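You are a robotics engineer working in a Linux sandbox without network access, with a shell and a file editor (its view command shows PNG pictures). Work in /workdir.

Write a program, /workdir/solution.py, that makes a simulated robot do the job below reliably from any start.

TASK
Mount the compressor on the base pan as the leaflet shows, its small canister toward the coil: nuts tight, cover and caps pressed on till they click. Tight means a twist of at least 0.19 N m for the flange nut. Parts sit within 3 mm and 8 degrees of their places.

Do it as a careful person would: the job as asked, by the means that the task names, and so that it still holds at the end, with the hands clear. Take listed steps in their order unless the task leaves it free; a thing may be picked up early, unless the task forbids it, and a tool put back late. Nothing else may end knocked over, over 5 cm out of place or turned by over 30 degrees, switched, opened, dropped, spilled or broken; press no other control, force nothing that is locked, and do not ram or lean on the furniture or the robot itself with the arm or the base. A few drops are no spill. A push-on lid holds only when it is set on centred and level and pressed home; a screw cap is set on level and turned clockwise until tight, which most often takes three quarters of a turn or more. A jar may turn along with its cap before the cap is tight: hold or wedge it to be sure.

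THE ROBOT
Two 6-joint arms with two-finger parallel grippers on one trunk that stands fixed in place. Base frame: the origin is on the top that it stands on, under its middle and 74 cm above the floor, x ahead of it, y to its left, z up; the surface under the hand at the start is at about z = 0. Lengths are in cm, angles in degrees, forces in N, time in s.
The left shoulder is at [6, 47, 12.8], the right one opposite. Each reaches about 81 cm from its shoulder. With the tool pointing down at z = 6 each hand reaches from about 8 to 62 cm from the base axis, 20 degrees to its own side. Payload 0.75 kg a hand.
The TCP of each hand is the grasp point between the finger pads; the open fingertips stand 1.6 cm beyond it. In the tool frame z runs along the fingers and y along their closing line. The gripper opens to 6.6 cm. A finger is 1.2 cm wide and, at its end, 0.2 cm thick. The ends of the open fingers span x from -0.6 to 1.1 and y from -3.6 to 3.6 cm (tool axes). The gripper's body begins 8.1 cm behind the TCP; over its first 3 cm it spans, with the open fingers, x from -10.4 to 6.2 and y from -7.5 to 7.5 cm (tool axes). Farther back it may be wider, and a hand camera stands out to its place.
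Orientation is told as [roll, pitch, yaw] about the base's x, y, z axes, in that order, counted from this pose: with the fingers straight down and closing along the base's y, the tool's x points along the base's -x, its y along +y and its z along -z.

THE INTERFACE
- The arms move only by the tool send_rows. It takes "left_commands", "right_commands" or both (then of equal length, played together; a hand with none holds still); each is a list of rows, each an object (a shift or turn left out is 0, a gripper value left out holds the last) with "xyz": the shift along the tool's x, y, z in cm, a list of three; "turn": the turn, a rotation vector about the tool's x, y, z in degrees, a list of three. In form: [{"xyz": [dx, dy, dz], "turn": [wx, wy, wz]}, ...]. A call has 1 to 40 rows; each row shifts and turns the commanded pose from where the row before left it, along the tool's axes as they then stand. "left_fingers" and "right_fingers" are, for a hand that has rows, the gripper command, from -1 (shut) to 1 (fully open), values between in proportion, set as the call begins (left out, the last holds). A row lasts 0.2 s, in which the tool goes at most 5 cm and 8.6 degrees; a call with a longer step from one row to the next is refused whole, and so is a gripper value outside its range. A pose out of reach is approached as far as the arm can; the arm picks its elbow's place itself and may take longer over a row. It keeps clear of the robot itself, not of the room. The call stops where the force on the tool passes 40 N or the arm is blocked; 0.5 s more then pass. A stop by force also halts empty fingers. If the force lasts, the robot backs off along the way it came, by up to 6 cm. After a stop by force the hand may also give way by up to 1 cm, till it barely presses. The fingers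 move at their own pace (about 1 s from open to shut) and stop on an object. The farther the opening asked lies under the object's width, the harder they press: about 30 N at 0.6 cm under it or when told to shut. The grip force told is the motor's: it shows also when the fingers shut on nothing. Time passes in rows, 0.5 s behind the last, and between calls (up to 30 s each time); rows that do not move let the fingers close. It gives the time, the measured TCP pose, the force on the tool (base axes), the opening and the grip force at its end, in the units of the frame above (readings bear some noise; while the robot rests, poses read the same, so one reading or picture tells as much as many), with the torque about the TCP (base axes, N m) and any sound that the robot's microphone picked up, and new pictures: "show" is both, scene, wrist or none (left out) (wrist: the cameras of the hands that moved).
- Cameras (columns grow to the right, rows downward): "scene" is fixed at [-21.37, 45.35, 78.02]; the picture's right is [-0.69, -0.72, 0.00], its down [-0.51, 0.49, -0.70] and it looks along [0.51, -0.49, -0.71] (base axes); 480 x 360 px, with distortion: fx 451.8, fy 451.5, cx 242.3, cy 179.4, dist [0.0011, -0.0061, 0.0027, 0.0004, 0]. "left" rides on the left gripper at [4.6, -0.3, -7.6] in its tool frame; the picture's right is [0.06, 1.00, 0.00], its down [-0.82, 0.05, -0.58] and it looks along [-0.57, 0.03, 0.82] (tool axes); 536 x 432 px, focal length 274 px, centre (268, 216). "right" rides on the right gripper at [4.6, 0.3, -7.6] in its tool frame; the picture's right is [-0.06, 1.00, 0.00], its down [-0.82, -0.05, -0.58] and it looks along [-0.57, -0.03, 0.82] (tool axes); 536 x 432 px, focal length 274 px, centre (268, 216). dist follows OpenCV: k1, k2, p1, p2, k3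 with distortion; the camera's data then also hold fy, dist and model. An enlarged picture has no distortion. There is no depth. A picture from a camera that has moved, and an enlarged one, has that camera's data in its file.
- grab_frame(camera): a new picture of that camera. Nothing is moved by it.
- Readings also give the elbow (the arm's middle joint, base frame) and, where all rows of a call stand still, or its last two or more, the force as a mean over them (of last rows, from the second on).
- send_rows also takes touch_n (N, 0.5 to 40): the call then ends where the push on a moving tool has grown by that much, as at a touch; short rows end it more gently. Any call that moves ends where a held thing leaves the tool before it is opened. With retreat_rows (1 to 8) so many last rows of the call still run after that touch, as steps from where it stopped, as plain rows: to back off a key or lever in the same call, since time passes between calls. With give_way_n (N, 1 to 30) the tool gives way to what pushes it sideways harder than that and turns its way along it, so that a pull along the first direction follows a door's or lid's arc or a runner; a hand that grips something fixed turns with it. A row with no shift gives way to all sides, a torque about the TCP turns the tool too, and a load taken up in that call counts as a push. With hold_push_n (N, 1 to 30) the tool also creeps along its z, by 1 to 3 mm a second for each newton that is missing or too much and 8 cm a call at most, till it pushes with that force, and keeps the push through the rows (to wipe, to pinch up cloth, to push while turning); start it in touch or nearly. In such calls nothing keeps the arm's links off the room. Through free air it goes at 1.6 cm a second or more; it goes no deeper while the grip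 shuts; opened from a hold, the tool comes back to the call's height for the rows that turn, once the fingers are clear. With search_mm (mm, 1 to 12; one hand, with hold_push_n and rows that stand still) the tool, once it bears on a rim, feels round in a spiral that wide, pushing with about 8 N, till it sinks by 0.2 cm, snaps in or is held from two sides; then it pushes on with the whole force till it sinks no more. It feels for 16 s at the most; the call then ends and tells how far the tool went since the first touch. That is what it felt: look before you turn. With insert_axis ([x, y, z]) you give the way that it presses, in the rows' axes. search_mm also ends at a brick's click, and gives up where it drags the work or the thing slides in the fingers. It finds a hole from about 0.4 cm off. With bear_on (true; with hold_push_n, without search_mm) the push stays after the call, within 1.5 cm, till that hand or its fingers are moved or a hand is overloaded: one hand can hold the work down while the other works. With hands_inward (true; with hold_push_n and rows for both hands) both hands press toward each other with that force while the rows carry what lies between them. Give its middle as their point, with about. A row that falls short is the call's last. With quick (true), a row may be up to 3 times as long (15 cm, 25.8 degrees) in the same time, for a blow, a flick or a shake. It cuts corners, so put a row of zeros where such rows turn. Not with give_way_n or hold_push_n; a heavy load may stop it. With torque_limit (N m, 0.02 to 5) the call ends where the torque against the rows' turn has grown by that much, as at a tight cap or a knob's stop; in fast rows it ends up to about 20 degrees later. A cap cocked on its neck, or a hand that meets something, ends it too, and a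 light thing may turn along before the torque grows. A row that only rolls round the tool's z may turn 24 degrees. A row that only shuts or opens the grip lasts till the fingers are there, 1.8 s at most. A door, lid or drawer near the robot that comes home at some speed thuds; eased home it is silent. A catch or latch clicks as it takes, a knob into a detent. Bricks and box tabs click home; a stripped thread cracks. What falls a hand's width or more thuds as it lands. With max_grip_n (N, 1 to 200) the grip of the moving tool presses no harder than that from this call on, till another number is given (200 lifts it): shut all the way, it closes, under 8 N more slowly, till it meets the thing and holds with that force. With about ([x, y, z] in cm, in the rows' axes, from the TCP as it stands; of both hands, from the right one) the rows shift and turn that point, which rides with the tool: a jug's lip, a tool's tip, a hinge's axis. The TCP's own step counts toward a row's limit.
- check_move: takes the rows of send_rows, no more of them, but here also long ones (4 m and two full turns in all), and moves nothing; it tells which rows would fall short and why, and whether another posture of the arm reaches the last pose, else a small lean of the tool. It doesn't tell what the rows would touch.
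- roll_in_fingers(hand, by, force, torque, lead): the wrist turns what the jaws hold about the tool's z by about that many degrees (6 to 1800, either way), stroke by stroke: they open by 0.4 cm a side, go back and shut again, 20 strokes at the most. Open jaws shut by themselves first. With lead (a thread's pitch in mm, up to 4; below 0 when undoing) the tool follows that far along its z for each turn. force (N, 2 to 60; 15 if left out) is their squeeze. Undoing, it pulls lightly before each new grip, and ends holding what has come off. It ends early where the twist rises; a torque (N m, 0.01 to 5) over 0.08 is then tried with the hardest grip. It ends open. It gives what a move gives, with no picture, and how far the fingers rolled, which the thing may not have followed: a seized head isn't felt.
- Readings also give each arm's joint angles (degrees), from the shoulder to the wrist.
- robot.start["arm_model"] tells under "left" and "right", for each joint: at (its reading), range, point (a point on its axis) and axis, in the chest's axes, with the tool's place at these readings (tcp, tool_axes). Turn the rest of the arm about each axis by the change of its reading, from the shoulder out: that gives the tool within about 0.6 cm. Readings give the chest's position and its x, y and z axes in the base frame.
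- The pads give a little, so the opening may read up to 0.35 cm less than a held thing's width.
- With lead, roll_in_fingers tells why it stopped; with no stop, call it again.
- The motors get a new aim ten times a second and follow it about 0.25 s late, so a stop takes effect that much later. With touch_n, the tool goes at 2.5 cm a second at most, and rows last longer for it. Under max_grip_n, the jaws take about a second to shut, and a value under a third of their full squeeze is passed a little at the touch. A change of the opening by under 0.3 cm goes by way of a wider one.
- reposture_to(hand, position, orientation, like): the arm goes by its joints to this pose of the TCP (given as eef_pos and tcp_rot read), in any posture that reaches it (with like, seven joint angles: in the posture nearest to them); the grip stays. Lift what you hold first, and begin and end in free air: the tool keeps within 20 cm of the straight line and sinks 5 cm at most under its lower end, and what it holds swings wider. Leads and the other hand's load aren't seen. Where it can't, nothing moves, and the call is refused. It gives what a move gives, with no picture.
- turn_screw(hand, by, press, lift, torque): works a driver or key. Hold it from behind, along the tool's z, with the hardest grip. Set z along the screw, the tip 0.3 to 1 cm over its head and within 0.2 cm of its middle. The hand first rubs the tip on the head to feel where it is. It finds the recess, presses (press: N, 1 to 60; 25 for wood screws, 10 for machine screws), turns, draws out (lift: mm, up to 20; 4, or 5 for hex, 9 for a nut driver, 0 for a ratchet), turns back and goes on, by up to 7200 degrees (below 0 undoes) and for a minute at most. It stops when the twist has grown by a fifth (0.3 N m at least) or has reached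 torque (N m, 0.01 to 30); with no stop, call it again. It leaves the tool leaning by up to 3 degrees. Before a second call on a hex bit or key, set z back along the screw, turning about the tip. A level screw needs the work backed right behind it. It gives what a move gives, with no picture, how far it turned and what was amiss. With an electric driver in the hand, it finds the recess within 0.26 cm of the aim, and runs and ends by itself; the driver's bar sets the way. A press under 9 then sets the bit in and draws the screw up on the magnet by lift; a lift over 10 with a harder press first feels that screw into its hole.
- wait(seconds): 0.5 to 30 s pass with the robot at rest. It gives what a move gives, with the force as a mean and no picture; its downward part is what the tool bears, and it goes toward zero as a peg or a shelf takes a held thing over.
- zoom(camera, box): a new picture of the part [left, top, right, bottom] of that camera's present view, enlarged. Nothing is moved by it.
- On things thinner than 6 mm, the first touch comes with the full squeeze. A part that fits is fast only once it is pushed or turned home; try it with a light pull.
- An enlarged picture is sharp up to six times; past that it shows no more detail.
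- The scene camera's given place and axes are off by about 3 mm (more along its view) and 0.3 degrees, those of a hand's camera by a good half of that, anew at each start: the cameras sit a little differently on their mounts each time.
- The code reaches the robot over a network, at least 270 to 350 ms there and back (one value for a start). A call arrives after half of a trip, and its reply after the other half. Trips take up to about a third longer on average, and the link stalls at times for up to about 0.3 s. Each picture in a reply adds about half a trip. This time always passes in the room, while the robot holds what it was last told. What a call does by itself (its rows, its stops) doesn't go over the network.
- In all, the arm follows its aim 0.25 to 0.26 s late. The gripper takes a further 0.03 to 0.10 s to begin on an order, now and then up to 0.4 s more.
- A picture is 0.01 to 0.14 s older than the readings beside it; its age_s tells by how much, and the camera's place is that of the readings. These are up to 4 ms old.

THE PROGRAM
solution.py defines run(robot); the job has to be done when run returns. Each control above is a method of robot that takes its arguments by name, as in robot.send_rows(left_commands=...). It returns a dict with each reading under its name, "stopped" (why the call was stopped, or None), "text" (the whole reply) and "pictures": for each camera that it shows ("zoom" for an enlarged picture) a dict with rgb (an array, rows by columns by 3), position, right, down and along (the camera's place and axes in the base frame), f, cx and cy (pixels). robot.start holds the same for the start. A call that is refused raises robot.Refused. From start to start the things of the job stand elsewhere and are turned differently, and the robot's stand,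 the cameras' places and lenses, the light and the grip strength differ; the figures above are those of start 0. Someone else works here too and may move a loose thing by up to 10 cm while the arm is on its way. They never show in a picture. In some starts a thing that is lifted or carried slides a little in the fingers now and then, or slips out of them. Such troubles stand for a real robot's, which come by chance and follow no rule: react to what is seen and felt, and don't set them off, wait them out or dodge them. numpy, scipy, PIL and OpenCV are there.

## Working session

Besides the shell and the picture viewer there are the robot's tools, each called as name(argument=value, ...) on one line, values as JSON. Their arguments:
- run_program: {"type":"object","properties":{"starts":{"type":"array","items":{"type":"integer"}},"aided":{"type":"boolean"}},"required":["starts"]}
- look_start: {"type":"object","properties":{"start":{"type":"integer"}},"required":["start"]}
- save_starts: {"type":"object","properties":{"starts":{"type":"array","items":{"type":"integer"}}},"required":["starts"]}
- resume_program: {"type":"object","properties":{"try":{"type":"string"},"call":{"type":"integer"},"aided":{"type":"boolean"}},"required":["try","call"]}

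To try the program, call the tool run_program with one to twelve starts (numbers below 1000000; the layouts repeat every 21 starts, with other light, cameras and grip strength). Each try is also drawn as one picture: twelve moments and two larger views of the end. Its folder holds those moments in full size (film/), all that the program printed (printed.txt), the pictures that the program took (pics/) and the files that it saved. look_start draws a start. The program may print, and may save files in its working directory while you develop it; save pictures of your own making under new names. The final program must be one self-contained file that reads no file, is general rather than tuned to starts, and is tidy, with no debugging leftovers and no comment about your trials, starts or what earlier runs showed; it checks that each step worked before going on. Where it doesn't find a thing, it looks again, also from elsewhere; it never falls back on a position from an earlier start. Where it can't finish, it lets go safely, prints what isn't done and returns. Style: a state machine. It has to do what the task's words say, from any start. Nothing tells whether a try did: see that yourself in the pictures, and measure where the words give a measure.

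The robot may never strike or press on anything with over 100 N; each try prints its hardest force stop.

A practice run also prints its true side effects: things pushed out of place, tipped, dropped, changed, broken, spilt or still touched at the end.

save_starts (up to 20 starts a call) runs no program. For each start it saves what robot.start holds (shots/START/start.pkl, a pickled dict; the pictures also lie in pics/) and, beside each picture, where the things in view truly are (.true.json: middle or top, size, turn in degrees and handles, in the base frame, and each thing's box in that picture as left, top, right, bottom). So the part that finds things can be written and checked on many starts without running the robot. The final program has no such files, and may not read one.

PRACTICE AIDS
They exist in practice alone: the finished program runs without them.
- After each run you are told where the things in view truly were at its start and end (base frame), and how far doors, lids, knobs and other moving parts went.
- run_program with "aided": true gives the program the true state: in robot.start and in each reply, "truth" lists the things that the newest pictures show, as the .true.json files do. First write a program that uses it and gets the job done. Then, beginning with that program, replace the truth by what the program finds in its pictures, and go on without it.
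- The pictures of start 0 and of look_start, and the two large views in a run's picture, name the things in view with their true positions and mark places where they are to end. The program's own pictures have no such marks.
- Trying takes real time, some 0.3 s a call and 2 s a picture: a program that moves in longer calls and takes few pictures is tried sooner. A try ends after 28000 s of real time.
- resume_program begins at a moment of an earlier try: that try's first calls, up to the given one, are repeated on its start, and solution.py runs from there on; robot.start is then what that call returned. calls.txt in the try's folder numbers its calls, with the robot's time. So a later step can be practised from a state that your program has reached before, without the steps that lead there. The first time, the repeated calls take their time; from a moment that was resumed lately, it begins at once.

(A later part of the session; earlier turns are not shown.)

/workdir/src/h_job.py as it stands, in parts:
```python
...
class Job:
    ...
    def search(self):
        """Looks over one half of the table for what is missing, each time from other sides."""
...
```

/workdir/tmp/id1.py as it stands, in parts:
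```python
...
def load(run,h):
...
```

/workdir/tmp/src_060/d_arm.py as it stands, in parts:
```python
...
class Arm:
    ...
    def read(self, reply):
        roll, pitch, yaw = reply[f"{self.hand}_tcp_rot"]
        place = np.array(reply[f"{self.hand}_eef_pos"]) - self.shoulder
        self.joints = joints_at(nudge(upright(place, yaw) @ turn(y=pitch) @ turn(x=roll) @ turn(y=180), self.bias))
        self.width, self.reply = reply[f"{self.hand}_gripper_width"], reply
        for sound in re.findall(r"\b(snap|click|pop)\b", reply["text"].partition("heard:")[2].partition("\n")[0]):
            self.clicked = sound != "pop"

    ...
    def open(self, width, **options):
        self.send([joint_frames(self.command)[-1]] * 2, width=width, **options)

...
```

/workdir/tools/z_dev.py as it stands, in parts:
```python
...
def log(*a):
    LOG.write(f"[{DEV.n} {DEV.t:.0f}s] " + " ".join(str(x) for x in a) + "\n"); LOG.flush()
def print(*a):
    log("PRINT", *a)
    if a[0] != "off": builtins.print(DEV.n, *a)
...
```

View /workdir/tmp/m1.png

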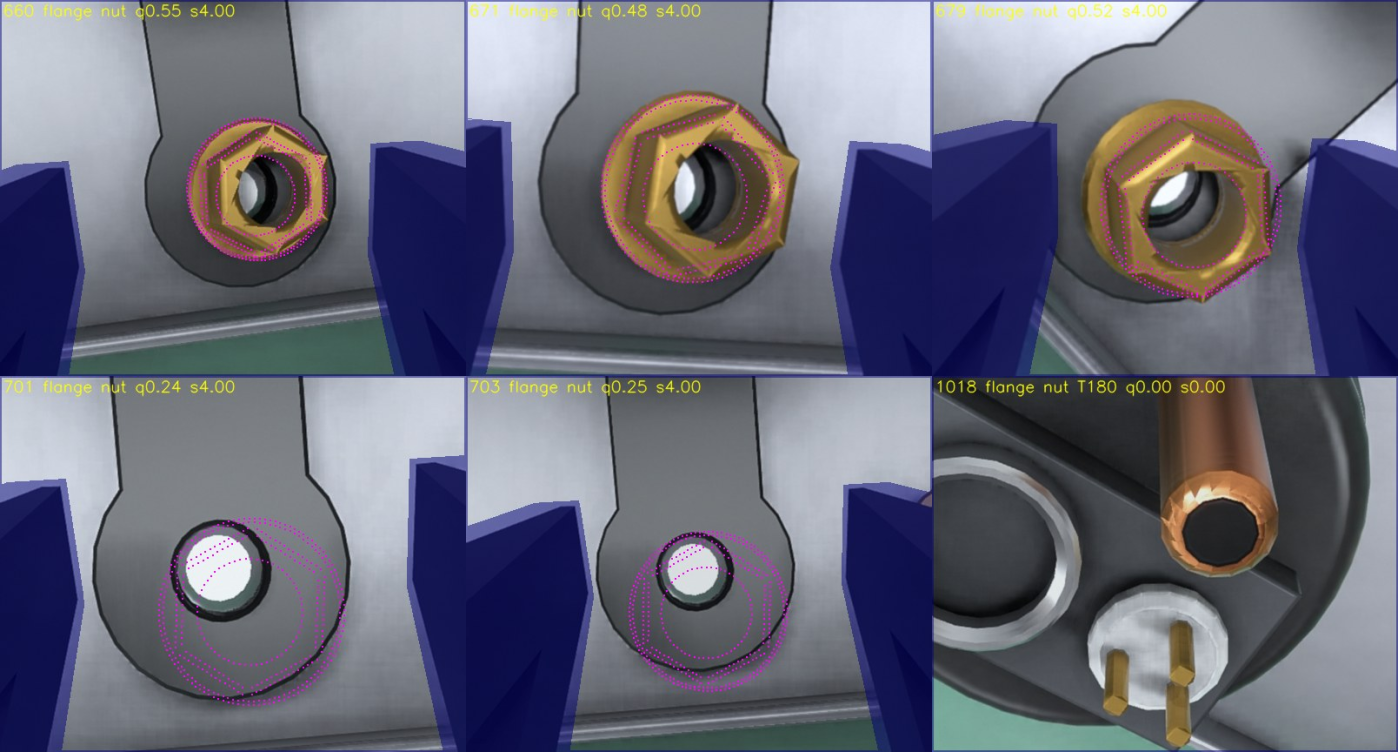

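```bash
cd /workdir && cat > tmp/rel.py <<'EOF'
import re,glob,sys,numpy as np
np.set_printoptions(suppress=True,precision=2)
vec=lambda s: np.array([float(x) for x in s.split()])
ST=[np.array([5.8*np.cos(a)-2,5.8*np.sin(a)]) for a in np.radians([60,180,300])]
out=[]
for r in sorted(sum([glob.glob(f'runs/{p}_*') for p in sys.argv[1:]],[])):
    L=open(r+'/log.txt').read().split('\n')
    for i,l in enumerate(L):
        if 'fit landmark' in l: pan=vec(re.search(r'at\[(.*?)\]',l)[1]); a=np.radians(float(re.search(r'yaw(\S+)',l)[1]))
        if 'STATE release flange' in l:
            miss=vec(re.search(r'miss \[(.*?)\]',L[i-1])[1]); at=vec(re.search(r'at \[(.*?)\]',L[i+1])[1])
            f=next(x for x in L[i:] if 'fit flange' in x); q=float(re.search(r' q(\S+)',f)[1]); n=vec(re.search(r'at\[(.*?)\]',f)[1])
            R=np.array([[np.cos(a),-np.sin(a)],[np.sin(a),np.cos(a)]]); t=min([np.r_[pan[:2]+R@s,pan[2]+2.31] for s in ST],key=lambda t:np.linalg.norm(t-at))
            out.append((q,np.hypot(*(at-t)[:2]),miss[2],(at-t)[2],(n-t)[2],f"{r[5:]} {f.split()[0][1:]} q{q} miss{miss} after{at-t} seen{n-t}"))
out.sort()
for o in out[:16]: print(o[-1])
print(len(out)); 
for o in sorted(out,key=lambda o:-o[1])[:8]: print(o[-1])
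print(np.percentile([o[:5] for o in out],[0,5,25,50,75,95,100],axis=0))
EOF
python3 tmp/rel.py 058 059 060 063 064; python3 - <<'EOF'
import cv2,glob,numpy as np,re
fs=[f for f in glob.glob('/workdir/runs/064_start108/pics/*.png') if 842<=int(re.search(r'/(\d+)_[a-z]*\.png',f)[1])<=885]
fs.sort(); ims=[cv2.resize(cv2.imread(f),(402,324)) for f in fs][:12]
while len(ims)%4: ims.append(ims[0]*0)
cv2.imwrite('/workdir/tmp/m.png',np.vstack([np.hstack(ims[i:i+4]) for i in range(0,len(ims),4)])); print(fs)
EOF
```

```text
063_start98 718 q0.41 miss[-0.02  0.03  0.08] after[ 0.05 -0.16  0.55] seen[-0.5  -0.03  0.51]
064_start100 660 q0.55 miss[ 0.04  0.05 -0.04] after[-0.03 -0.26  0.67] seen[-0.03 -0.25  0.49]
059_start79 805 q0.6 miss[-0.01 -0.05 -0.05] after[-0.    0.06  0.7 ] seen[0.02 0.02 0.61]
063_start95 880 q0.65 miss[ 0.04 -0.02 -0.1 ] after[-0.05  0.02  0.76] seen[-0.05  0.07  0.61]
058_start58 763 q0.68 miss[-0.01 -0.02 -0.15] after[0.01 0.02 0.78] seen[-0.02  0.03  0.63]
064_start103 824 q0.71 miss[ 0.   -0.01 -0.1 ] after[-0.02  0.    0.76] seen[-0.03 -0.02  0.77]
063_start97 705 q0.71 miss[0.03 0.03 0.07] after[-0.02 -0.05  0.58] seen[-0.01 -0.05  0.57]
058_start61 326 q0.72 miss[ 0.05 -0.01 -0.1 ] after[-0.03  0.    0.78] seen[0.02 0.03 0.82]
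059_start76 680 q0.72 miss[-0.01  0.13  0.1 ] after[-0.   -0.12  0.56] seen[-0.02 -0.16  0.53]
060_start83 924 q0.73 miss[-0.   -0.02 -0.13] after[-0.01  0.02  0.79] seen[-0.12  0.05  0.9 ]
064_start108 577 q0.74 miss[-0.07 -0.06  0.  ] after[0.05 0.02 0.64] seen[-0.06  0.07  0.42]
060_start82 313 q0.74 miss[ 0.02 -0.04 -0.22] after[-0.02  0.07  0.89] seen[0.01 0.02 0.82]
059_start79 332 q0.74 miss[ 0.02 -0.04  0.03] after[-0.03  0.07  0.62] seen[-0.04  0.04  0.55]
059_start79 592 q0.74 miss[-0.01  0.1  -0.04] after[-0.01 -0.13  0.69] seen[-0.02 -0.17  0.45]
064_start103 307 q0.74 miss[-0.   -0.14 -0.04] after[0.01 0.14 0.69] seen[-0.    0.13  0.83]
064_start116 613 q0.75 miss[ 0.   -0.05 -0.01] after[-0.01 -0.02  0.67] seen[-0.04  0.    0.51]
177
064_start100 660 q0.55 miss[ 0.04  0.05 -0.04] after[-0.03 -0.26  0.67] seen[-0.03 -0.25  0.49]
063_start98 718 q0.41 miss[-0.02  0.03  0.08] after[ 0.05 -0.16  0.55] seen[-0.5  -0.03  0.51]
059_start71 806 q0.81 miss[ 0.    0.03 -0.04] after[-0.11 -0.12  0.58] seen[-0.08 -0.11  0.54]
063_start94 568 q0.83 miss[-0.02 -0.05 -0.03] after[0.05 0.15 0.62] seen[0.04 0.13 0.38]
064_start103 307 q0.74 miss[-0.   -0.14 -0.04] after[0.01 0.14 0.69] seen[-0.    0.13  0.83]
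063_start105 880 q0.78 miss[ 0.06  0.05 -0.  ] after[-0.1  -0.1   0.65] seen[-0.01 -0.07  0.56]
060_start82 822 q0.79 miss[ 0.09  0.03 -0.03] after[-0.12 -0.07  0.62] seen[-0.09 -0.09  0.59]
063_start97 909 q0.82 miss[0.06 0.08 0.01] after[-0.06 -0.11  0.63] seen[-0.03 -0.09  0.56]
[[ 0.41  0.01 -0.22  0.29  0.18]
 [ 0.73  0.01 -0.12  0.52  0.42]
 [ 0.79  0.04 -0.04  0.6   0.51]
 [ 0.82  0.05  0.01  0.63  0.55]
 [ 0.84  0.08  0.05  0.69  0.58]
 [ 0.86  0.12  0.1   0.79  0.65]
 [ 0.88  0.26  0.35  0.89  0.9 ]]
['/workdir/runs/064_start108/pics/844_zoom.png', '/workdir/runs/064_start108/pics/865_zoom.png', '/workdir/runs/064_start108/pics/870_zoom.png', '/workdir/runs/064_start108/pics/874_zoom.png', '/workdir/runs/064_start108/pics/883_zoom.png']
```

View /workdir/tmp/m.png

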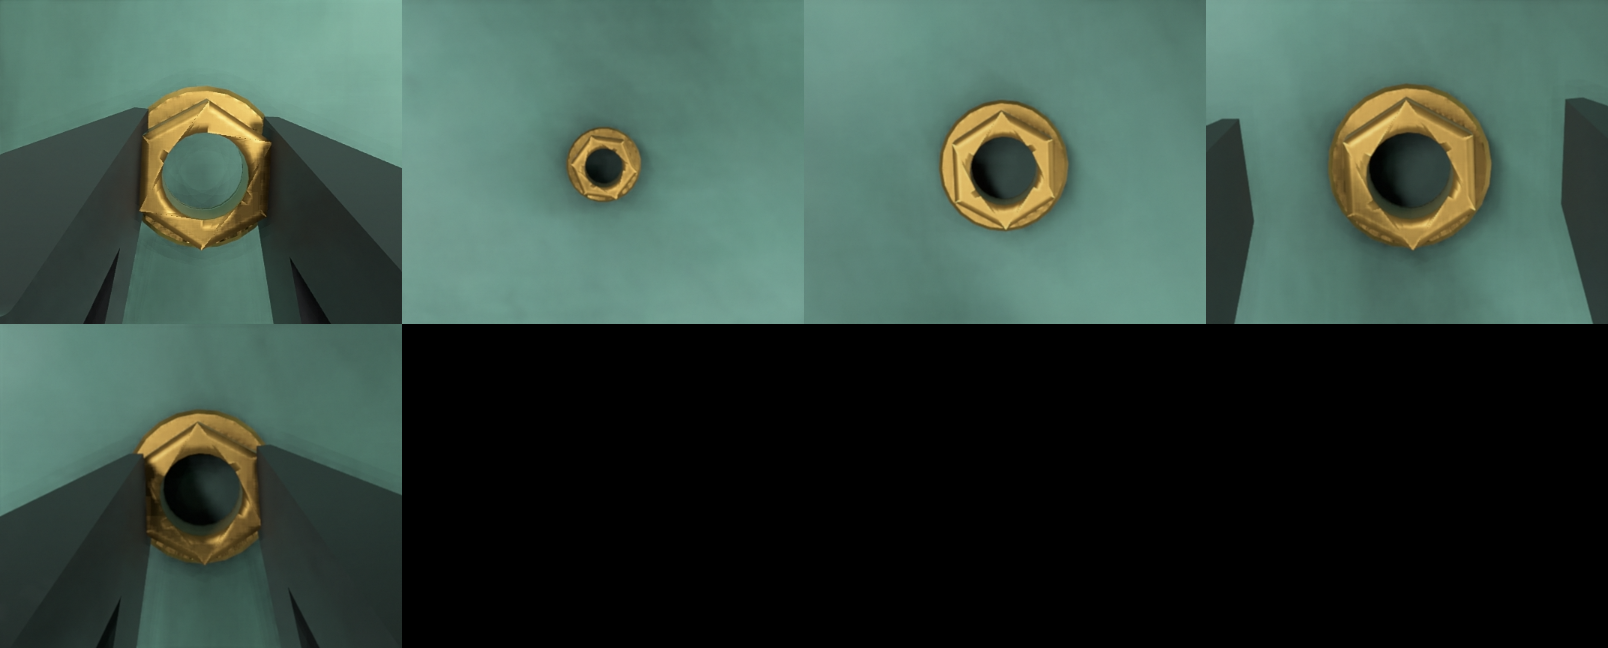

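```bash
cd /workdir && ls runs/064_start108/pics | grep png | sort -n | awk -F_ '$1>880' | tr '\n' ' ' | cut -c1-900; cat tools/ck.py; python3 - <<'EOF'
import cv2,glob,numpy as np,re,json
fs=sorted([f for f in glob.glob('/workdir/runs/064_start108/pics/*.png') if int(re.search(r'/(\d+)_[a-z]*\.png',f)[1])>900 and 'zoom' not in f],key=lambda f:int(re.search(r'/(\d+)_[a-z]*\.png',f)[1]))
ims=[]
for f in fs:
    j=json.load(open(f[:-3]+'json')); 
    if not ims and f==fs[0]: print(j)
    j=j.get('camera',j) if isinstance(j.get('camera'),dict) else j
    try:
        d=np.array([32.1,-3.8,3.9])-j['position']; z=d@j['along']; u=268+274*(d@j['right'])/z; v=216+274*(d@j['down'])/z
    except Exception as e: print(e); break
    if 40<u<500 and 40<v<390 and 0<z<42:
        im=cv2.copyMakeBorder(cv2.imread(f),80,80,80,80,0); ims.append(cv2.resize(im[int(v):int(v)+160,int(u):int(u)+160],(320,320),interpolation=cv2.INTER_CUBIC))
ims=ims[:12]
while len(ims)%4: ims.append(ims[0]*0)
if ims: cv2.imwrite('/workdir/tmp/m.png',np.vstack([np.hstack(ims[i:i+4]) for i in range(0,len(ims),4)]))
EOF
```

```text
883_zoom.png 886_zoom.png 890_zoom.png 892_zoom.png 911_left.png 915_left.png 918_left.png 921_left.png 924_left.png 927_left.png 933_right.png 936_right.png 939_right.png 942_right.png 945_right.png 948_right.png 954_left.png 957_left.png 960_left.png 963_left.png 966_left.png 969_left.png 974_right.png 977_right.png 980_right.png 983_right.png 986_right.png 990_right.png 995_left.png 998_left.png 1001_left.png 1004_left.png 1007_left.png 1010_left.png 1015_right.png 1018_right.png 1021_right.png 1024_right.png 1027_right.png 1031_right.png 1036_left.png 1039_left.png 1042_left.png 1045_left.png 1048_left.png 1051_left.png 1056_right.png 1059_right.png 1062_right.png 1065_right.png 1068_right.png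 1071_right.png 1077_left.png 1080_left.png 1083_left.png 1086_left.png 1089_left.png 1092_left.png 1097_right.png 1100_right.png 1103_right.png 1107_right.png 1110_right.png 1113_right.png 1119
exec(open('/workdir/tools/dev.py').read())
import json
def load_ck(path,robot=None):
    names={n:v for n,v in globals().items() if isinstance(v,(Kind,type))}; names.update({f"seat{i}":s for i,s in enumerate(SEATS)}); names['robot']=robot; names.update({f'{k.name}{i}': f for k, fs in WAYS_UP.items() for i, f in enumerate(fs)})
    class U(pickle.Unpickler):
        def persistent_load(s,n): return names[n]
    return U(open(glob.glob(path)[0],'rb')).load()[0]
def load_pic(path):
    path=glob.glob(path)[0]; d=json.load(open(path[:-4]+'.json')); d['rgb']=np.array(Image.open(path).convert('RGB')); return d
def view_of(path,arm,width=None):
    p=load_pic(path); arm.joints=joints_at(frame(-arm.shoulder)@camera_of(p)@inverse(arm.told_mount)); v=View(p,arm)
    for c in finger_corners(width or arm.width): v.hide(apply(inverse(arm.mount),swollen(c,.05)))
    return v
def pic_map(run):
    """call number -> picture path (grab_frame / zoom calls)"""
    calls=[int(l.split()[0]) for l in open(f'/workdir/runs/{run}/calls.txt') if l.split()[-1] in ('grab_frame','zoom')]
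    pics=sorted(glob.glob(f'/workdir/runs/{run}/pics/*.png'),key=lambda p:int(p.split('/')[-1].split('_')[0]))
    return dict(zip(calls[::-1],pics[::-1]))

def tilt_of(pose): return np.degrees(np.arccos(np.clip(pose[2, 2], -1, 1)))
{'position': [25.8, 40.84, 37.52], 'right': [-0.2359, 0.9714, 0.0279], 'down': [0.7968, 0.1769, 0.5777], 'along': [0.5563, 0.1585, -0.8157], 'f': 273.5, 'cx': 268.0, 'cy': 216.0, 'age_s': 0.04}
```

View /workdir/tmp/m.png

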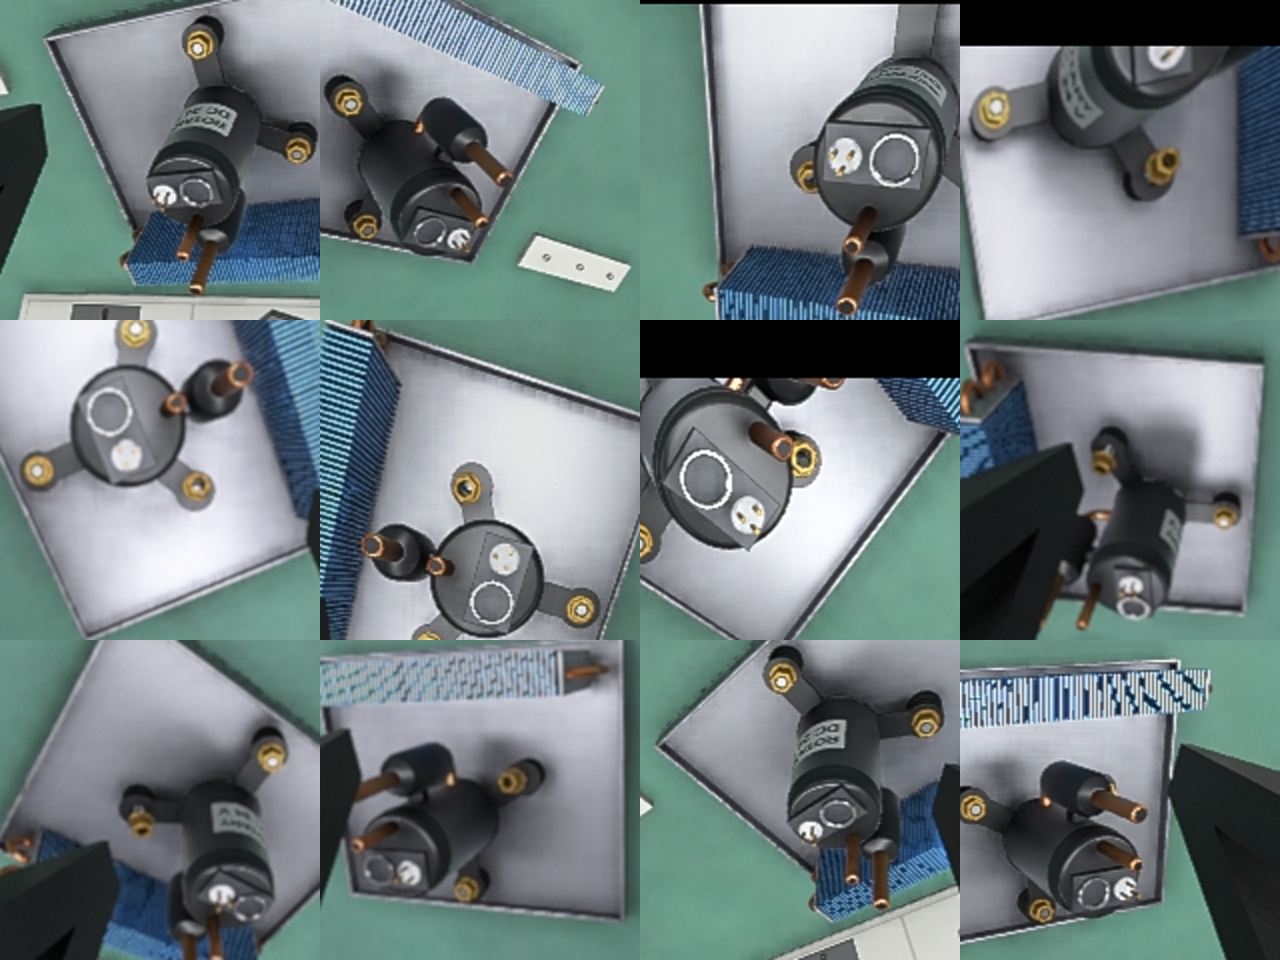

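```bash
cd /workdir && wc -l src/*.py && cat src/h_job.py
```

```text
   167 src/a_geometry.py
   250 src/b_fit.py
   191 src/c_models.py
   266 src/d_arm.py
    81 src/e_estimate.py
   414 src/f_scene.py
   231 src/g_plan.py
   492 src/h_job.py
  2092 total
# ---------------------------------------------------------------- the job

OUTLOOKS = ((30, 42, 10, 0), (33, 40, 170, 15), (22, 20, -70, 5), (16, 10, -15, 15), (38, 14, -150, 25))
HIGH, LOW = 16.0, 5.5
PATIENCE = 12
SNUG, TIGHT, UTMOST = 0.1, 0.21, 0.28  # twists in N m
AJAR = NUT.width + 1
CAUGHT = 100  # the turn after which a nut holds on its thread


class Setback(Exception):
    """A step did not work out."""


class Job:
    """The state machine. Each state is a method that returns the next one."""

    def __init__(self, robot):
        self.robot, self.arms = robot, [Arm(robot, hand) for hand in HANDS]
        self.scene = Scene(self.arms)
        self.arm, self.part, self.goal, self.plan, self.yaw = self.arms[0], None, SEATS[0], None, 0.0
        self.counts, self.failures, self.aim = Counter(), defaultdict(list), self.arm.joints
        self.started, self.snug = None, False  # the nut that is on its stud, and whether it has been run down
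        self.berth = None  # the pan's pose before any nut was turned
        self.attendant = None  # the arm that last came to the pan
        self.regrip, self.trim = False, 0.0  # whether to take a new grip, and how much higher than planned

    def run(self):
        state = self.survey
        while state:
            state = self.step(state)

    def step(self, state):
        try:
            return state()
        except (Setback, self.robot.Refused) as setback:
            print(f"{self.goal.kind.name}, {state.__name__}: {setback}")
            self.failures[self.goal].append(Stance(self.arm, self.aim, self.arm.load))
            return self.recover if self.setbacks < PATIENCE + 3 else self.finish

    # ------------------------------------------------------------ what several states share

    def count(self, event, amount=1):
        """Counts an event; gives how much of it came before at the present seat."""
        self.counts[self.goal, event] += amount
        return self.counts[self.goal, event] - amount

    @property
    def setbacks(self):
        return len(self.failures[self.goal])

    @property
    def target(self):
        return self.scene.where(self.plan.seat) @ turn(z=self.yaw)

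    def planner(self, part=None):
        return Planner(self.scene, self.arms, part or self.part, self.failures[self.goal])

    def adopt(self, plan):
        if plan.cost == np.inf:
            raise Setback("no hand has the reach and the room for it")
        self.plan, self.part = plan, plan.part

    def travel(self, goal, lowest):
        """Goes to some joint angles; after each stop on the way it goes higher."""
        self.aim, lowest = goal, lowest + min(self.count("stops", 0), 2) * 8 * (lowest > 0)
        path = Room(self.scene.solids(), self.arm.width, self.arm.held).route(self.arm, goal, lowest)
        if path is None:
            raise Setback("there is no free way")
        arrived = self.arm.follow(path)
        if self.arm.held and not self.arm.holds:
            raise Setback("the part has slipped out of the fingers")
        if not arrived:
            self.count("stops")
            raise Setback("the arm was stopped on its way")

    def travel_to(self, tool, lowest=HIGH):
        near = apart(tool[:3, 3], self.arm.tool[:3, 3]) < 5
        self.travel(self.arm.posture(tool), 0.0 if near else lowest)

    def use(self, arm):
        if arm is not self.arm:
            self.travel(home_of(self.arm), HIGH)
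        self.arm = arm

    def take_over(self):
        """Changes to the plan's arm, which sees for itself where the compressor is before it works beside it."""
        self.use(self.plan.arm)
        if self.plan.seat.host and self.attendant is not self.arm:
            self.attendant = self.arm
            if self.scene.the(COMPRESSOR).seat:
                self.overlook()

    def spread(self, width):
        """Moves the empty fingers toward a width, as far as there is room."""
        arm, solids = self.arm, self.scene.solids()
        widths = np.linspace(arm.width, width, 1 + round(abs(width - arm.width) / 0.6))
        gaps = np.array([Room(solids, width).gaps(arm, arm.joints).min() for width in widths])
        free = np.cumprod(gaps > min(0.5, gaps[0] - 0.05)).sum()
        if free > 1:
            arm.open(widths[free - 1])

    def glances(self):
        """Pauses for a look from where the hand is, and then from higher up and other sides."""
        yield
        tool, room = self.arm.tool, Room(self.scene.solids(), self.arm.width, self.arm.held)
        for lift, yaw in ((1.5, 30), (1.5, -30), (3, 0)):
            pose = nudge(tool, np.r_[lift * UP, yaw * UP])
            if room.cost(self.arm, [pose]) < np.inf:
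                self.travel_to(pose)
                yield

    def measure_grip(self):
        """Makes sure that the fingers hold the part; tells whether it could also be seen how."""
        seen = self.scene.find_held(self.arm)
        if not self.arm.holds:
            raise Setback("the part has left the fingers")
        return seen

    def gripped(self):
        """Whether the fingers have shut on the part as meant. If not, the next grip is made higher or lower."""
        excess = self.arm.width - self.part.kind.width
        if -0.45 < excess < 0.1:
            return True
        self.trim = np.clip(self.trim + 0.08 * np.sign(excess), -0.16, 0.24)
        return False

    def overlook(self):
        """Rises for a look at the whole pan, which is loose."""
        arm, middle = self.arm, self.scene.the(PAN).middle
        tool = upright((*middle[:2], 22), bearing(middle - arm.shoulder)) @ shift(-4) @ turn(y=180)
        arm.rise(3)
        self.travel_to(tool)
        if not arm.held:
            self.spread(WIDEST)
        self.scene.follow_pan(arm)

    def complete(self):
        self.scene.mount(self.part, self.goal)
        self.snug, self.trim = False, 0.0
        return self.choose

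    # ------------------------------------------------------------ turning a nut

    @property
    def hub(self):
        return self.part.pose[:3, 3] + self.trim * UP

    @property
    def way_to_hub(self):
        return self.hub - apply(self.arm.tool, self.plan.grip[:3, 3])

    def wrench(self, angle, offset=ORIGIN):
        """The tool's pose at an angle of its stroke about the nut."""
        return frame(self.hub + offset, self.target) @ turn(z=angle) @ inverse(self.plan.grip)

    def swing(self, end, width, step=7.5, offset=ORIGIN, pull=ORIGIN, **options):
        """Sets the fingers to a width and then turns the hand about the stud; a pull builds up on the way."""
        arm = self.arm
        start = yaw_of(inverse(self.target) @ arm.tool @ self.plan.grip)
        shares = np.linspace(0, 1, 2 + int(abs(end - start) / step))[1:]
        path = [arm.joints_for(self.wrench(start + share * (end - start), offset + share * pull)) for share in shares]
        arm.follow([arm.joints] * 2 + path, width=width, **options)
        if width:
            arm.lead = arm.slack

    def measure_nut(self):
        if not self.scene.find_on_stud(self.arm, self.part, self.goal):
            raise Setback("the nut is not between the fingers")

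    def centre(self, leeway):
        if np.linalg.norm(self.way_to_hub) > leeway:
            self.arm.glide(0.8 * self.way_to_hub)

    def stroke(self, look):
        """Makes one stroke with the nut and tells whether it resisted.

        The first strokes bear down on the nut till its thread has caught; the later ones draw the pan to its berth.
        """
        arm, half = self.arm, self.plan.stroke / 2
        self.swing(half, AJAR)
        if look:
            self.measure_nut()
        self.centre(0.25)
        limit = min(UTMOST, SNUG + 0.03 * self.count("false alarms", 0))
        if self.count("degrees", self.plan.stroke) < CAUGHT:
            self.swing(-half, 0, offset=-(0.3 + max(0, self.way_to_hub[2])) * UP, torque_limit=limit)
            arm.relax()
        else:
            pull = np.clip(0.25 * ((self.berth @ self.goal.pose)[:3, 3] - self.hub), -0.4, 0.4) * (1, 1, 0)
            self.swing(-half, 0, pull=pull, torque_limit=limit)
        if not self.gripped() and abs(arm.width - NUT.width) > 0.4:
            raise Setback("the fingers missed the nut")
        return arm.resisted

    def replan(self, snug):
        """Leaves the nut, to come back with a grip that suits it better."""
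        self.swing(0, AJAR)
        self.snug, self.trim = snug, 0.0
        self.measure_nut()
        self.overlook()
        return self.straddle

    # ------------------------------------------------------------ states

    def survey(self):
        """Calibrates the hands' cameras and finds the things on the table."""
        scene, views = self.scene, []
        for arm in self.arms:
            arm.follow([arm.joints - (0, 8, 0, 0, 0, 0), home_of(arm)])
            arm.open(WIDEST, show="wrist")
            arm.read_mount()
        for arm in self.arms:
            for place in OUTLOOKS:
                if arm.mount is arm.told_mount:
                    scene.find_fingers(arm)
                arm.follow([outlook(arm, *place)])
                views.append(scene.view(arm))
            arm.follow([home_of(arm)])
        scene.take_stock(views)
        return self.choose

    def search(self):
        """Looks over one half of the table for what is missing, each time from other sides."""
        rounds, views = self.count("searches"), []
        if rounds >= PATIENCE:
            return self.finish
        if rounds == PATIENCE // 2:
            self.scene.mirages.clear()
        self.use(self.arms[self.arm is self.arms[0]] if rounds else self.arm)
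        for x, y, yaw, lean in OUTLOOKS + ((27, 2, 0, 20),):
            with suppress(Setback):
                self.travel(outlook(self.arm, x, y, yaw + 110 * (rounds // 2), lean), HIGH)
                self.spread(WIDEST)
                views.append(self.scene.view(self.arm))
        self.scene.take_stock(views)
        return self.choose

    def choose(self):
        """Takes the leaflet's next step and the part that is easiest to bring there."""
        scene = self.scene
        self.goal = next(iter(scene.open_seats()), self.goal)
        if not scene.open_seats() or self.setbacks >= PATIENCE:
            return self.finish
        parts = scene.loose(self.goal.kind)
        if not (parts and scene.knows(PAN) and scene.the(COMPRESSOR)):
            return self.search
        if self.goal is SEATS[0] and not scene.knows(DRIVER, LEAFLET) and self.count("searches", 0) < 2:
            return self.search
        if self.started in parts:
            return self.straddle
        plan = cheapest([self.planner(part).plan(self.goal) for part in parts])
        for part in parts if plan.cost == np.inf else ():
            scene.forget(part)
        self.adopt(plan)
        return self.approach

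    def approach(self):
        """Goes over the part and measures it, till the plan for it holds."""
        self.take_over()
        arm, part = self.arm, self.part
        above = shift(z=max(6, part.kind.height - part.kind.hold + 2))
        hover = above @ part.pose @ inverse(self.plan.grip)
        self.spread(min(arm.width, opening_for(part.kind)))
        self.travel_to(hover)
        self.spread(WIDEST)
        if part.kind in WAYS_UP and part.kind.name in self.scene.dropped and not part.real:
            return self.inspect
        if not any(self.scene.look(arm, part) for _ in self.glances()):
            self.scene.forget(part)
            raise Setback("the part is not where it was seen")
        self.adopt(self.planner().plan(self.goal))
        change = gap(hover, above @ part.pose @ inverse(self.plan.grip))
        settled = self.plan.arm is arm and np.linalg.norm(change / np.repeat([2, 12], 3)) < 1
        return self.grasp if settled or self.count("approaches") % 4 == 3 else self.approach

    def inspect(self):
        """Looks at a part from all round, to see whether it has fallen over."""
        arm, part, views = self.arm, self.part, []
        room = Room(self.scene.solids(), arm.width)
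        for yaw in range(-144, 180, 72):
            facing = upright(part.middle, bearing(part.middle - arm.shoulder) + yaw) @ turn(y=180)
            postures = [arm.posture(facing @ shift(0.5 * height, 0, -height)) for height in (6, 10, 14, 18)]
            for posture in [posture for posture in postures if room.gaps(arm, posture).min() > 1][:1]:
                self.travel(posture, LOW)
                views.append(self.scene.view_of(arm, part))
        if not self.scene.find_any_way_up(views, part):
            self.scene.forget(part)
            raise Setback("the part is not where it was seen")
        return self.choose

    def grasp(self):
        self.take_over()
        arm, part, grip = self.arm, self.part, self.plan.grip
        above = min(part.kind.height - part.kind.hold, 2.6) + 0.7
        arm.open(opening_for(part.kind))
        self.travel_to(shift(z=above + 0.5) @ part.pose @ inverse(grip))
        if not self.scene.look(arm, part):
            raise Setback("the part is not under the hand")
        pinch = apply(part.pose @ inverse(grip), PINCH) + self.trim * UP
        pose, part.mark, part.touched = part.pose, Mark(part.pose, TOUCHED), True
        arm.bring(PINCH, pinch + (above + 0.4) * UP)
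        if arm.lower(PINCH, pinch, 0.45) > 0.25 or apart(apply(arm.tool, PINCH), pinch) > 0.25:
            raise Setback("the fingers did not get round the part")
        arm.open(0)
        if not self.gripped():
            raise Setback("the fingers missed the part")
        part.grip, arm.held = inverse(arm.tool) @ pose, part
        part.grip[1, 3] = 0
        self.measure_grip()
        return self.carry

    def carry(self):
        arm, part = self.arm, self.part
        arm.load = part.kind.load
        arm.rise(2.5)
        self.measure_grip()
        planner = self.planner()
        if self.regrip or planner.placing(arm, part.grip, self.plan.seat)[0] == np.inf:
            self.regrip = False
            self.adopt(planner.parking(arm))
        seat = self.plan.seat
        self.yaw = planner.placing(arm, part.grip, seat)[1]
        tool = shift(z=seat.mouth + 1.5) @ self.target @ inverse(part.grip)
        self.travel_to(planner.viewpoint(arm, seat, tool) if seat.host else tool, LOW + part.kind.hold)
        return self.align

    def align(self):
        """Measures the part and its seat from close by, and turns the part to suit."""
        scene, arm, part, seat = self.scene, self.arm, self.part, self.plan.seat
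        for _ in range(4):
            if seat.host and not any(scene.look(arm, scene.the(seat.host), seat.landmark) for _ in self.glances()):
                self.overlook()
                raise Setback("the seat is not where it was seen")
            if not self.measure_grip() and seat.host:
                raise Setback("the part does not show in the fingers")
            pose = arm.tool @ part.grip
            miss = gap(pose, self.target)[3:]
            if np.linalg.norm(miss / (1.5, 1.5, 0.5 if part.kind is COMPRESSOR else 1.5)) < 1:
                break
            if not arm.follow(arm.line(arm.tool, frame(pose[:3, 3], self.target) @ inverse(part.grip))):
                raise Setback("the arm was stopped over the seat")
        return self.insert if seat.host else self.park

    def park(self):
        """Lowers the part till the mat bears it, and leaves it there."""
        arm, part = self.arm, self.part
        arm.lower(part.grip[:3, 3], self.target[:3, 3] - 0.7 * UP, 0.3, 0.3)
        arm.relax()
        part.mark = self.scene.standing(self.goal.kind, arm.tool @ part.grip @ shift(z=part.kind.height / 2))
        part.kind, part.real = self.goal.kind, part.kind is self.goal.kind
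        arm.let_go(opening_for(part.kind))
        arm.rise(3)
        if self.count("rests") > 3:
            raise Setback("the part has been set down again and again")
        return self.choose

    def insert(self):
        """Lowers the part onto its seat. Where it was held up at the mouth twice, it is tried close beside."""
        arm, seat, point, tries = self.arm, self.plan.seat, self.part.grip[:3, 3], self.count("insertions")
        place = self.target[:3, 3] + circle(0.1 * (tries > 1 and not seat.threaded), count=5)[2 * tries % 5]
        inside, arm.clicked = max(0, seat.mouth - 0.5), False
        arm.bring(point, place + (seat.mouth + 1.2) * UP)
        arm.lower(point, place + (seat.mouth + 0.3) * UP)
        if inside + arm.lower(point, place + inside * UP, 0.2) > seat.mouth - 0.12:
            raise Setback("the part does not go onto its seat")
        if seat.threaded and apart(apply(arm.tool, point), self.target[:3, 3]) > 0.15:
            raise Setback("the nut has come down beside the middle of its stud")
        if not seat.threaded and arm.lower(point, place - 0.1 * UP, 0.3, 0.05) > 0.5 and not seat.clicks:
            raise Setback("the part does not go down")
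        return self.press if seat.clicks else self.release

    def press(self):
        for force in (8, 12, 16, 20):
            self.arm.push(self.part.grip[:3, 3], -force * UP)
            if self.arm.clicked:
                return self.release
        raise Setback("the part does not click")

    def release(self):
        arm, part, seat = self.arm, self.part, self.plan.seat
        arm.push(part.grip[:3, 3], -2 * seat.clicks * UP)
        part.mark = Mark(shift(z=seat.threaded * THREAD) @ self.target, SEATED)
        arm.let_go(opening_for(part.kind))
        arm.rise(3)
        return self.check

    def check(self):
        """Makes sure that the part has stayed on its seat: by ear if it clicked, else by eye."""
        scene, arm, part, seat = self.scene, self.arm, self.part, self.plan.seat
        for _ in self.glances():
            if seat.host is COMPRESSOR and not seat.clicks:
                scene.look(arm, scene.the(COMPRESSOR), seat.landmark)
            if arm.clicked if seat.clicks else scene.look(arm, part) and scene.sits(part, seat):
                break
        else:
            self.overlook()
            raise Setback("the part is not on its seat")
        if not seat.threaded:
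            return self.complete()
        self.started, self.trim, self.counts[seat, "degrees"] = part, 0.0, 0
        if self.berth is None:
            self.berth = scene.the(PAN).pose
        return self.straddle

    def straddle(self):
        """Brings the open fingers round a nut that sits on its stud."""
        self.adopt(self.planner(self.started).turning(self.goal, self.snug))
        arm, nut, point, self.yaw = self.plan.arm, self.part, self.plan.grip[:3, 3], 0.0
        on_stud = inverse(self.target) @ nut.pose
        self.take_over()
        nut.mark = Mark(self.target @ on_stud, SEATED)
        arm.open(opening_for(NUT))
        self.travel_to(self.wrench(0, 1.7 * UP))
        if not self.scene.find_on_stud(arm, nut, self.goal):
            if not any(self.scene.look(arm, nut) for _ in self.glances()) and self.count("misses") % 3 == 2:
                self.scene.forget(nut)
            raise Setback("the nut does not show on its stud")
        arm.bring(point, self.hub + 1.4 * UP)
        if arm.lower(point, self.hub, 0.45) > 0.3:
            raise Setback("the fingers did not get round the nut")
        return self.tighten if self.snug else self.run_down

    def run_down(self):
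        """Turns the nut down its stud by a few strokes, or till it resists twice in a row."""
        for number in range(5):
            if self.stroke(look=number == 0) and self.stroke(look=True):
                return self.replan(snug=True)
        if self.count("degrees", 0) > 2400 + 400 * self.count("false alarms", 0):
            return self.replan(snug=True)
        return self.run_down

    def tighten(self):
        """Twists the nut by two flats, bearing down on it; it is tight once it has twice withstood the full twist."""
        arm, nut, grip = self.arm, self.part, self.plan.grip
        self.measure_nut()
        before, twists = yaw_of(nut.pose), self.count("twists")
        flat = wrap(before - bearing(self.wrench(0)[:3, 1]) + 90, NUT.period)
        self.swing(flat + 12, AJAR)
        self.swing(flat + 2, AJAR, 2)
        friction = np.mean([arm.rest().twist for _ in range(3)])
        self.centre(0.12)
        self.centre(0.12)
        arm.open(0)
        gripped, arm.lead = self.gripped(), arm.slack
        if gripped:
            arm.push(grip[:3, 3], -min(12 + 2 * twists, 18) * UP)
            arm.spin(grip, -13, torque_limit=UTMOST)
        twist = UTMOST if arm.resisted else gripped * (arm.twist - friction)
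        arm.relax()
        self.swing(flat, AJAR)
        self.measure_nut()
        yielded = wrap(before - yaw_of(nut.pose), NUT.period) > 6
        if twist >= (UTMOST if yielded else TIGHT) and self.count("full twists"):
            self.overlook()
            return self.complete()
        if twists % 8 == 7:
            raise Setback("the nut does not come tight")
        loose = yielded and twist < TIGHT
        self.count("false alarms", loose)
        return self.replan(snug=not loose) if yielded or twists % 4 == 3 else self.tighten

    def recover(self):
        """Frees the hand after a setback. A part that it still holds is tried again, or set down for a new grip."""
        scene, arm = self.scene, self.arm
        arm.relax()
        if scene.the(PAN):
            scene.mount()
        if arm.holds:
            self.regrip = self.count("retries") % 3 == 2 or self.setbacks >= PATIENCE
            return self.carry
        if arm.held:
            scene.forget(arm.held)
        arm.let_go(np.clip(arm.width + 1.2, AJAR, WIDEST))
        arm.rise(3)
        return self.choose

    def finish(self):
        """Tells what is not done, sets down what is still held, and takes the hand away."""
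        arm = self.arm
        for seat in self.scene.open_seats():
            print(f"Not done: {seat.kind.name}")
        with suppress(Setback, self.robot.Refused):
            if arm.holds:
                point = arm.held.grip[:3, 3]
                arm.lower(point, apply(arm.tool, point) * (1, 1, 0), 0.45)
            arm.let_go(min(WIDEST, arm.width + 1.2))
            self.travel(home_of(arm), HIGH)


def run(robot):
    Job(robot).run()
```

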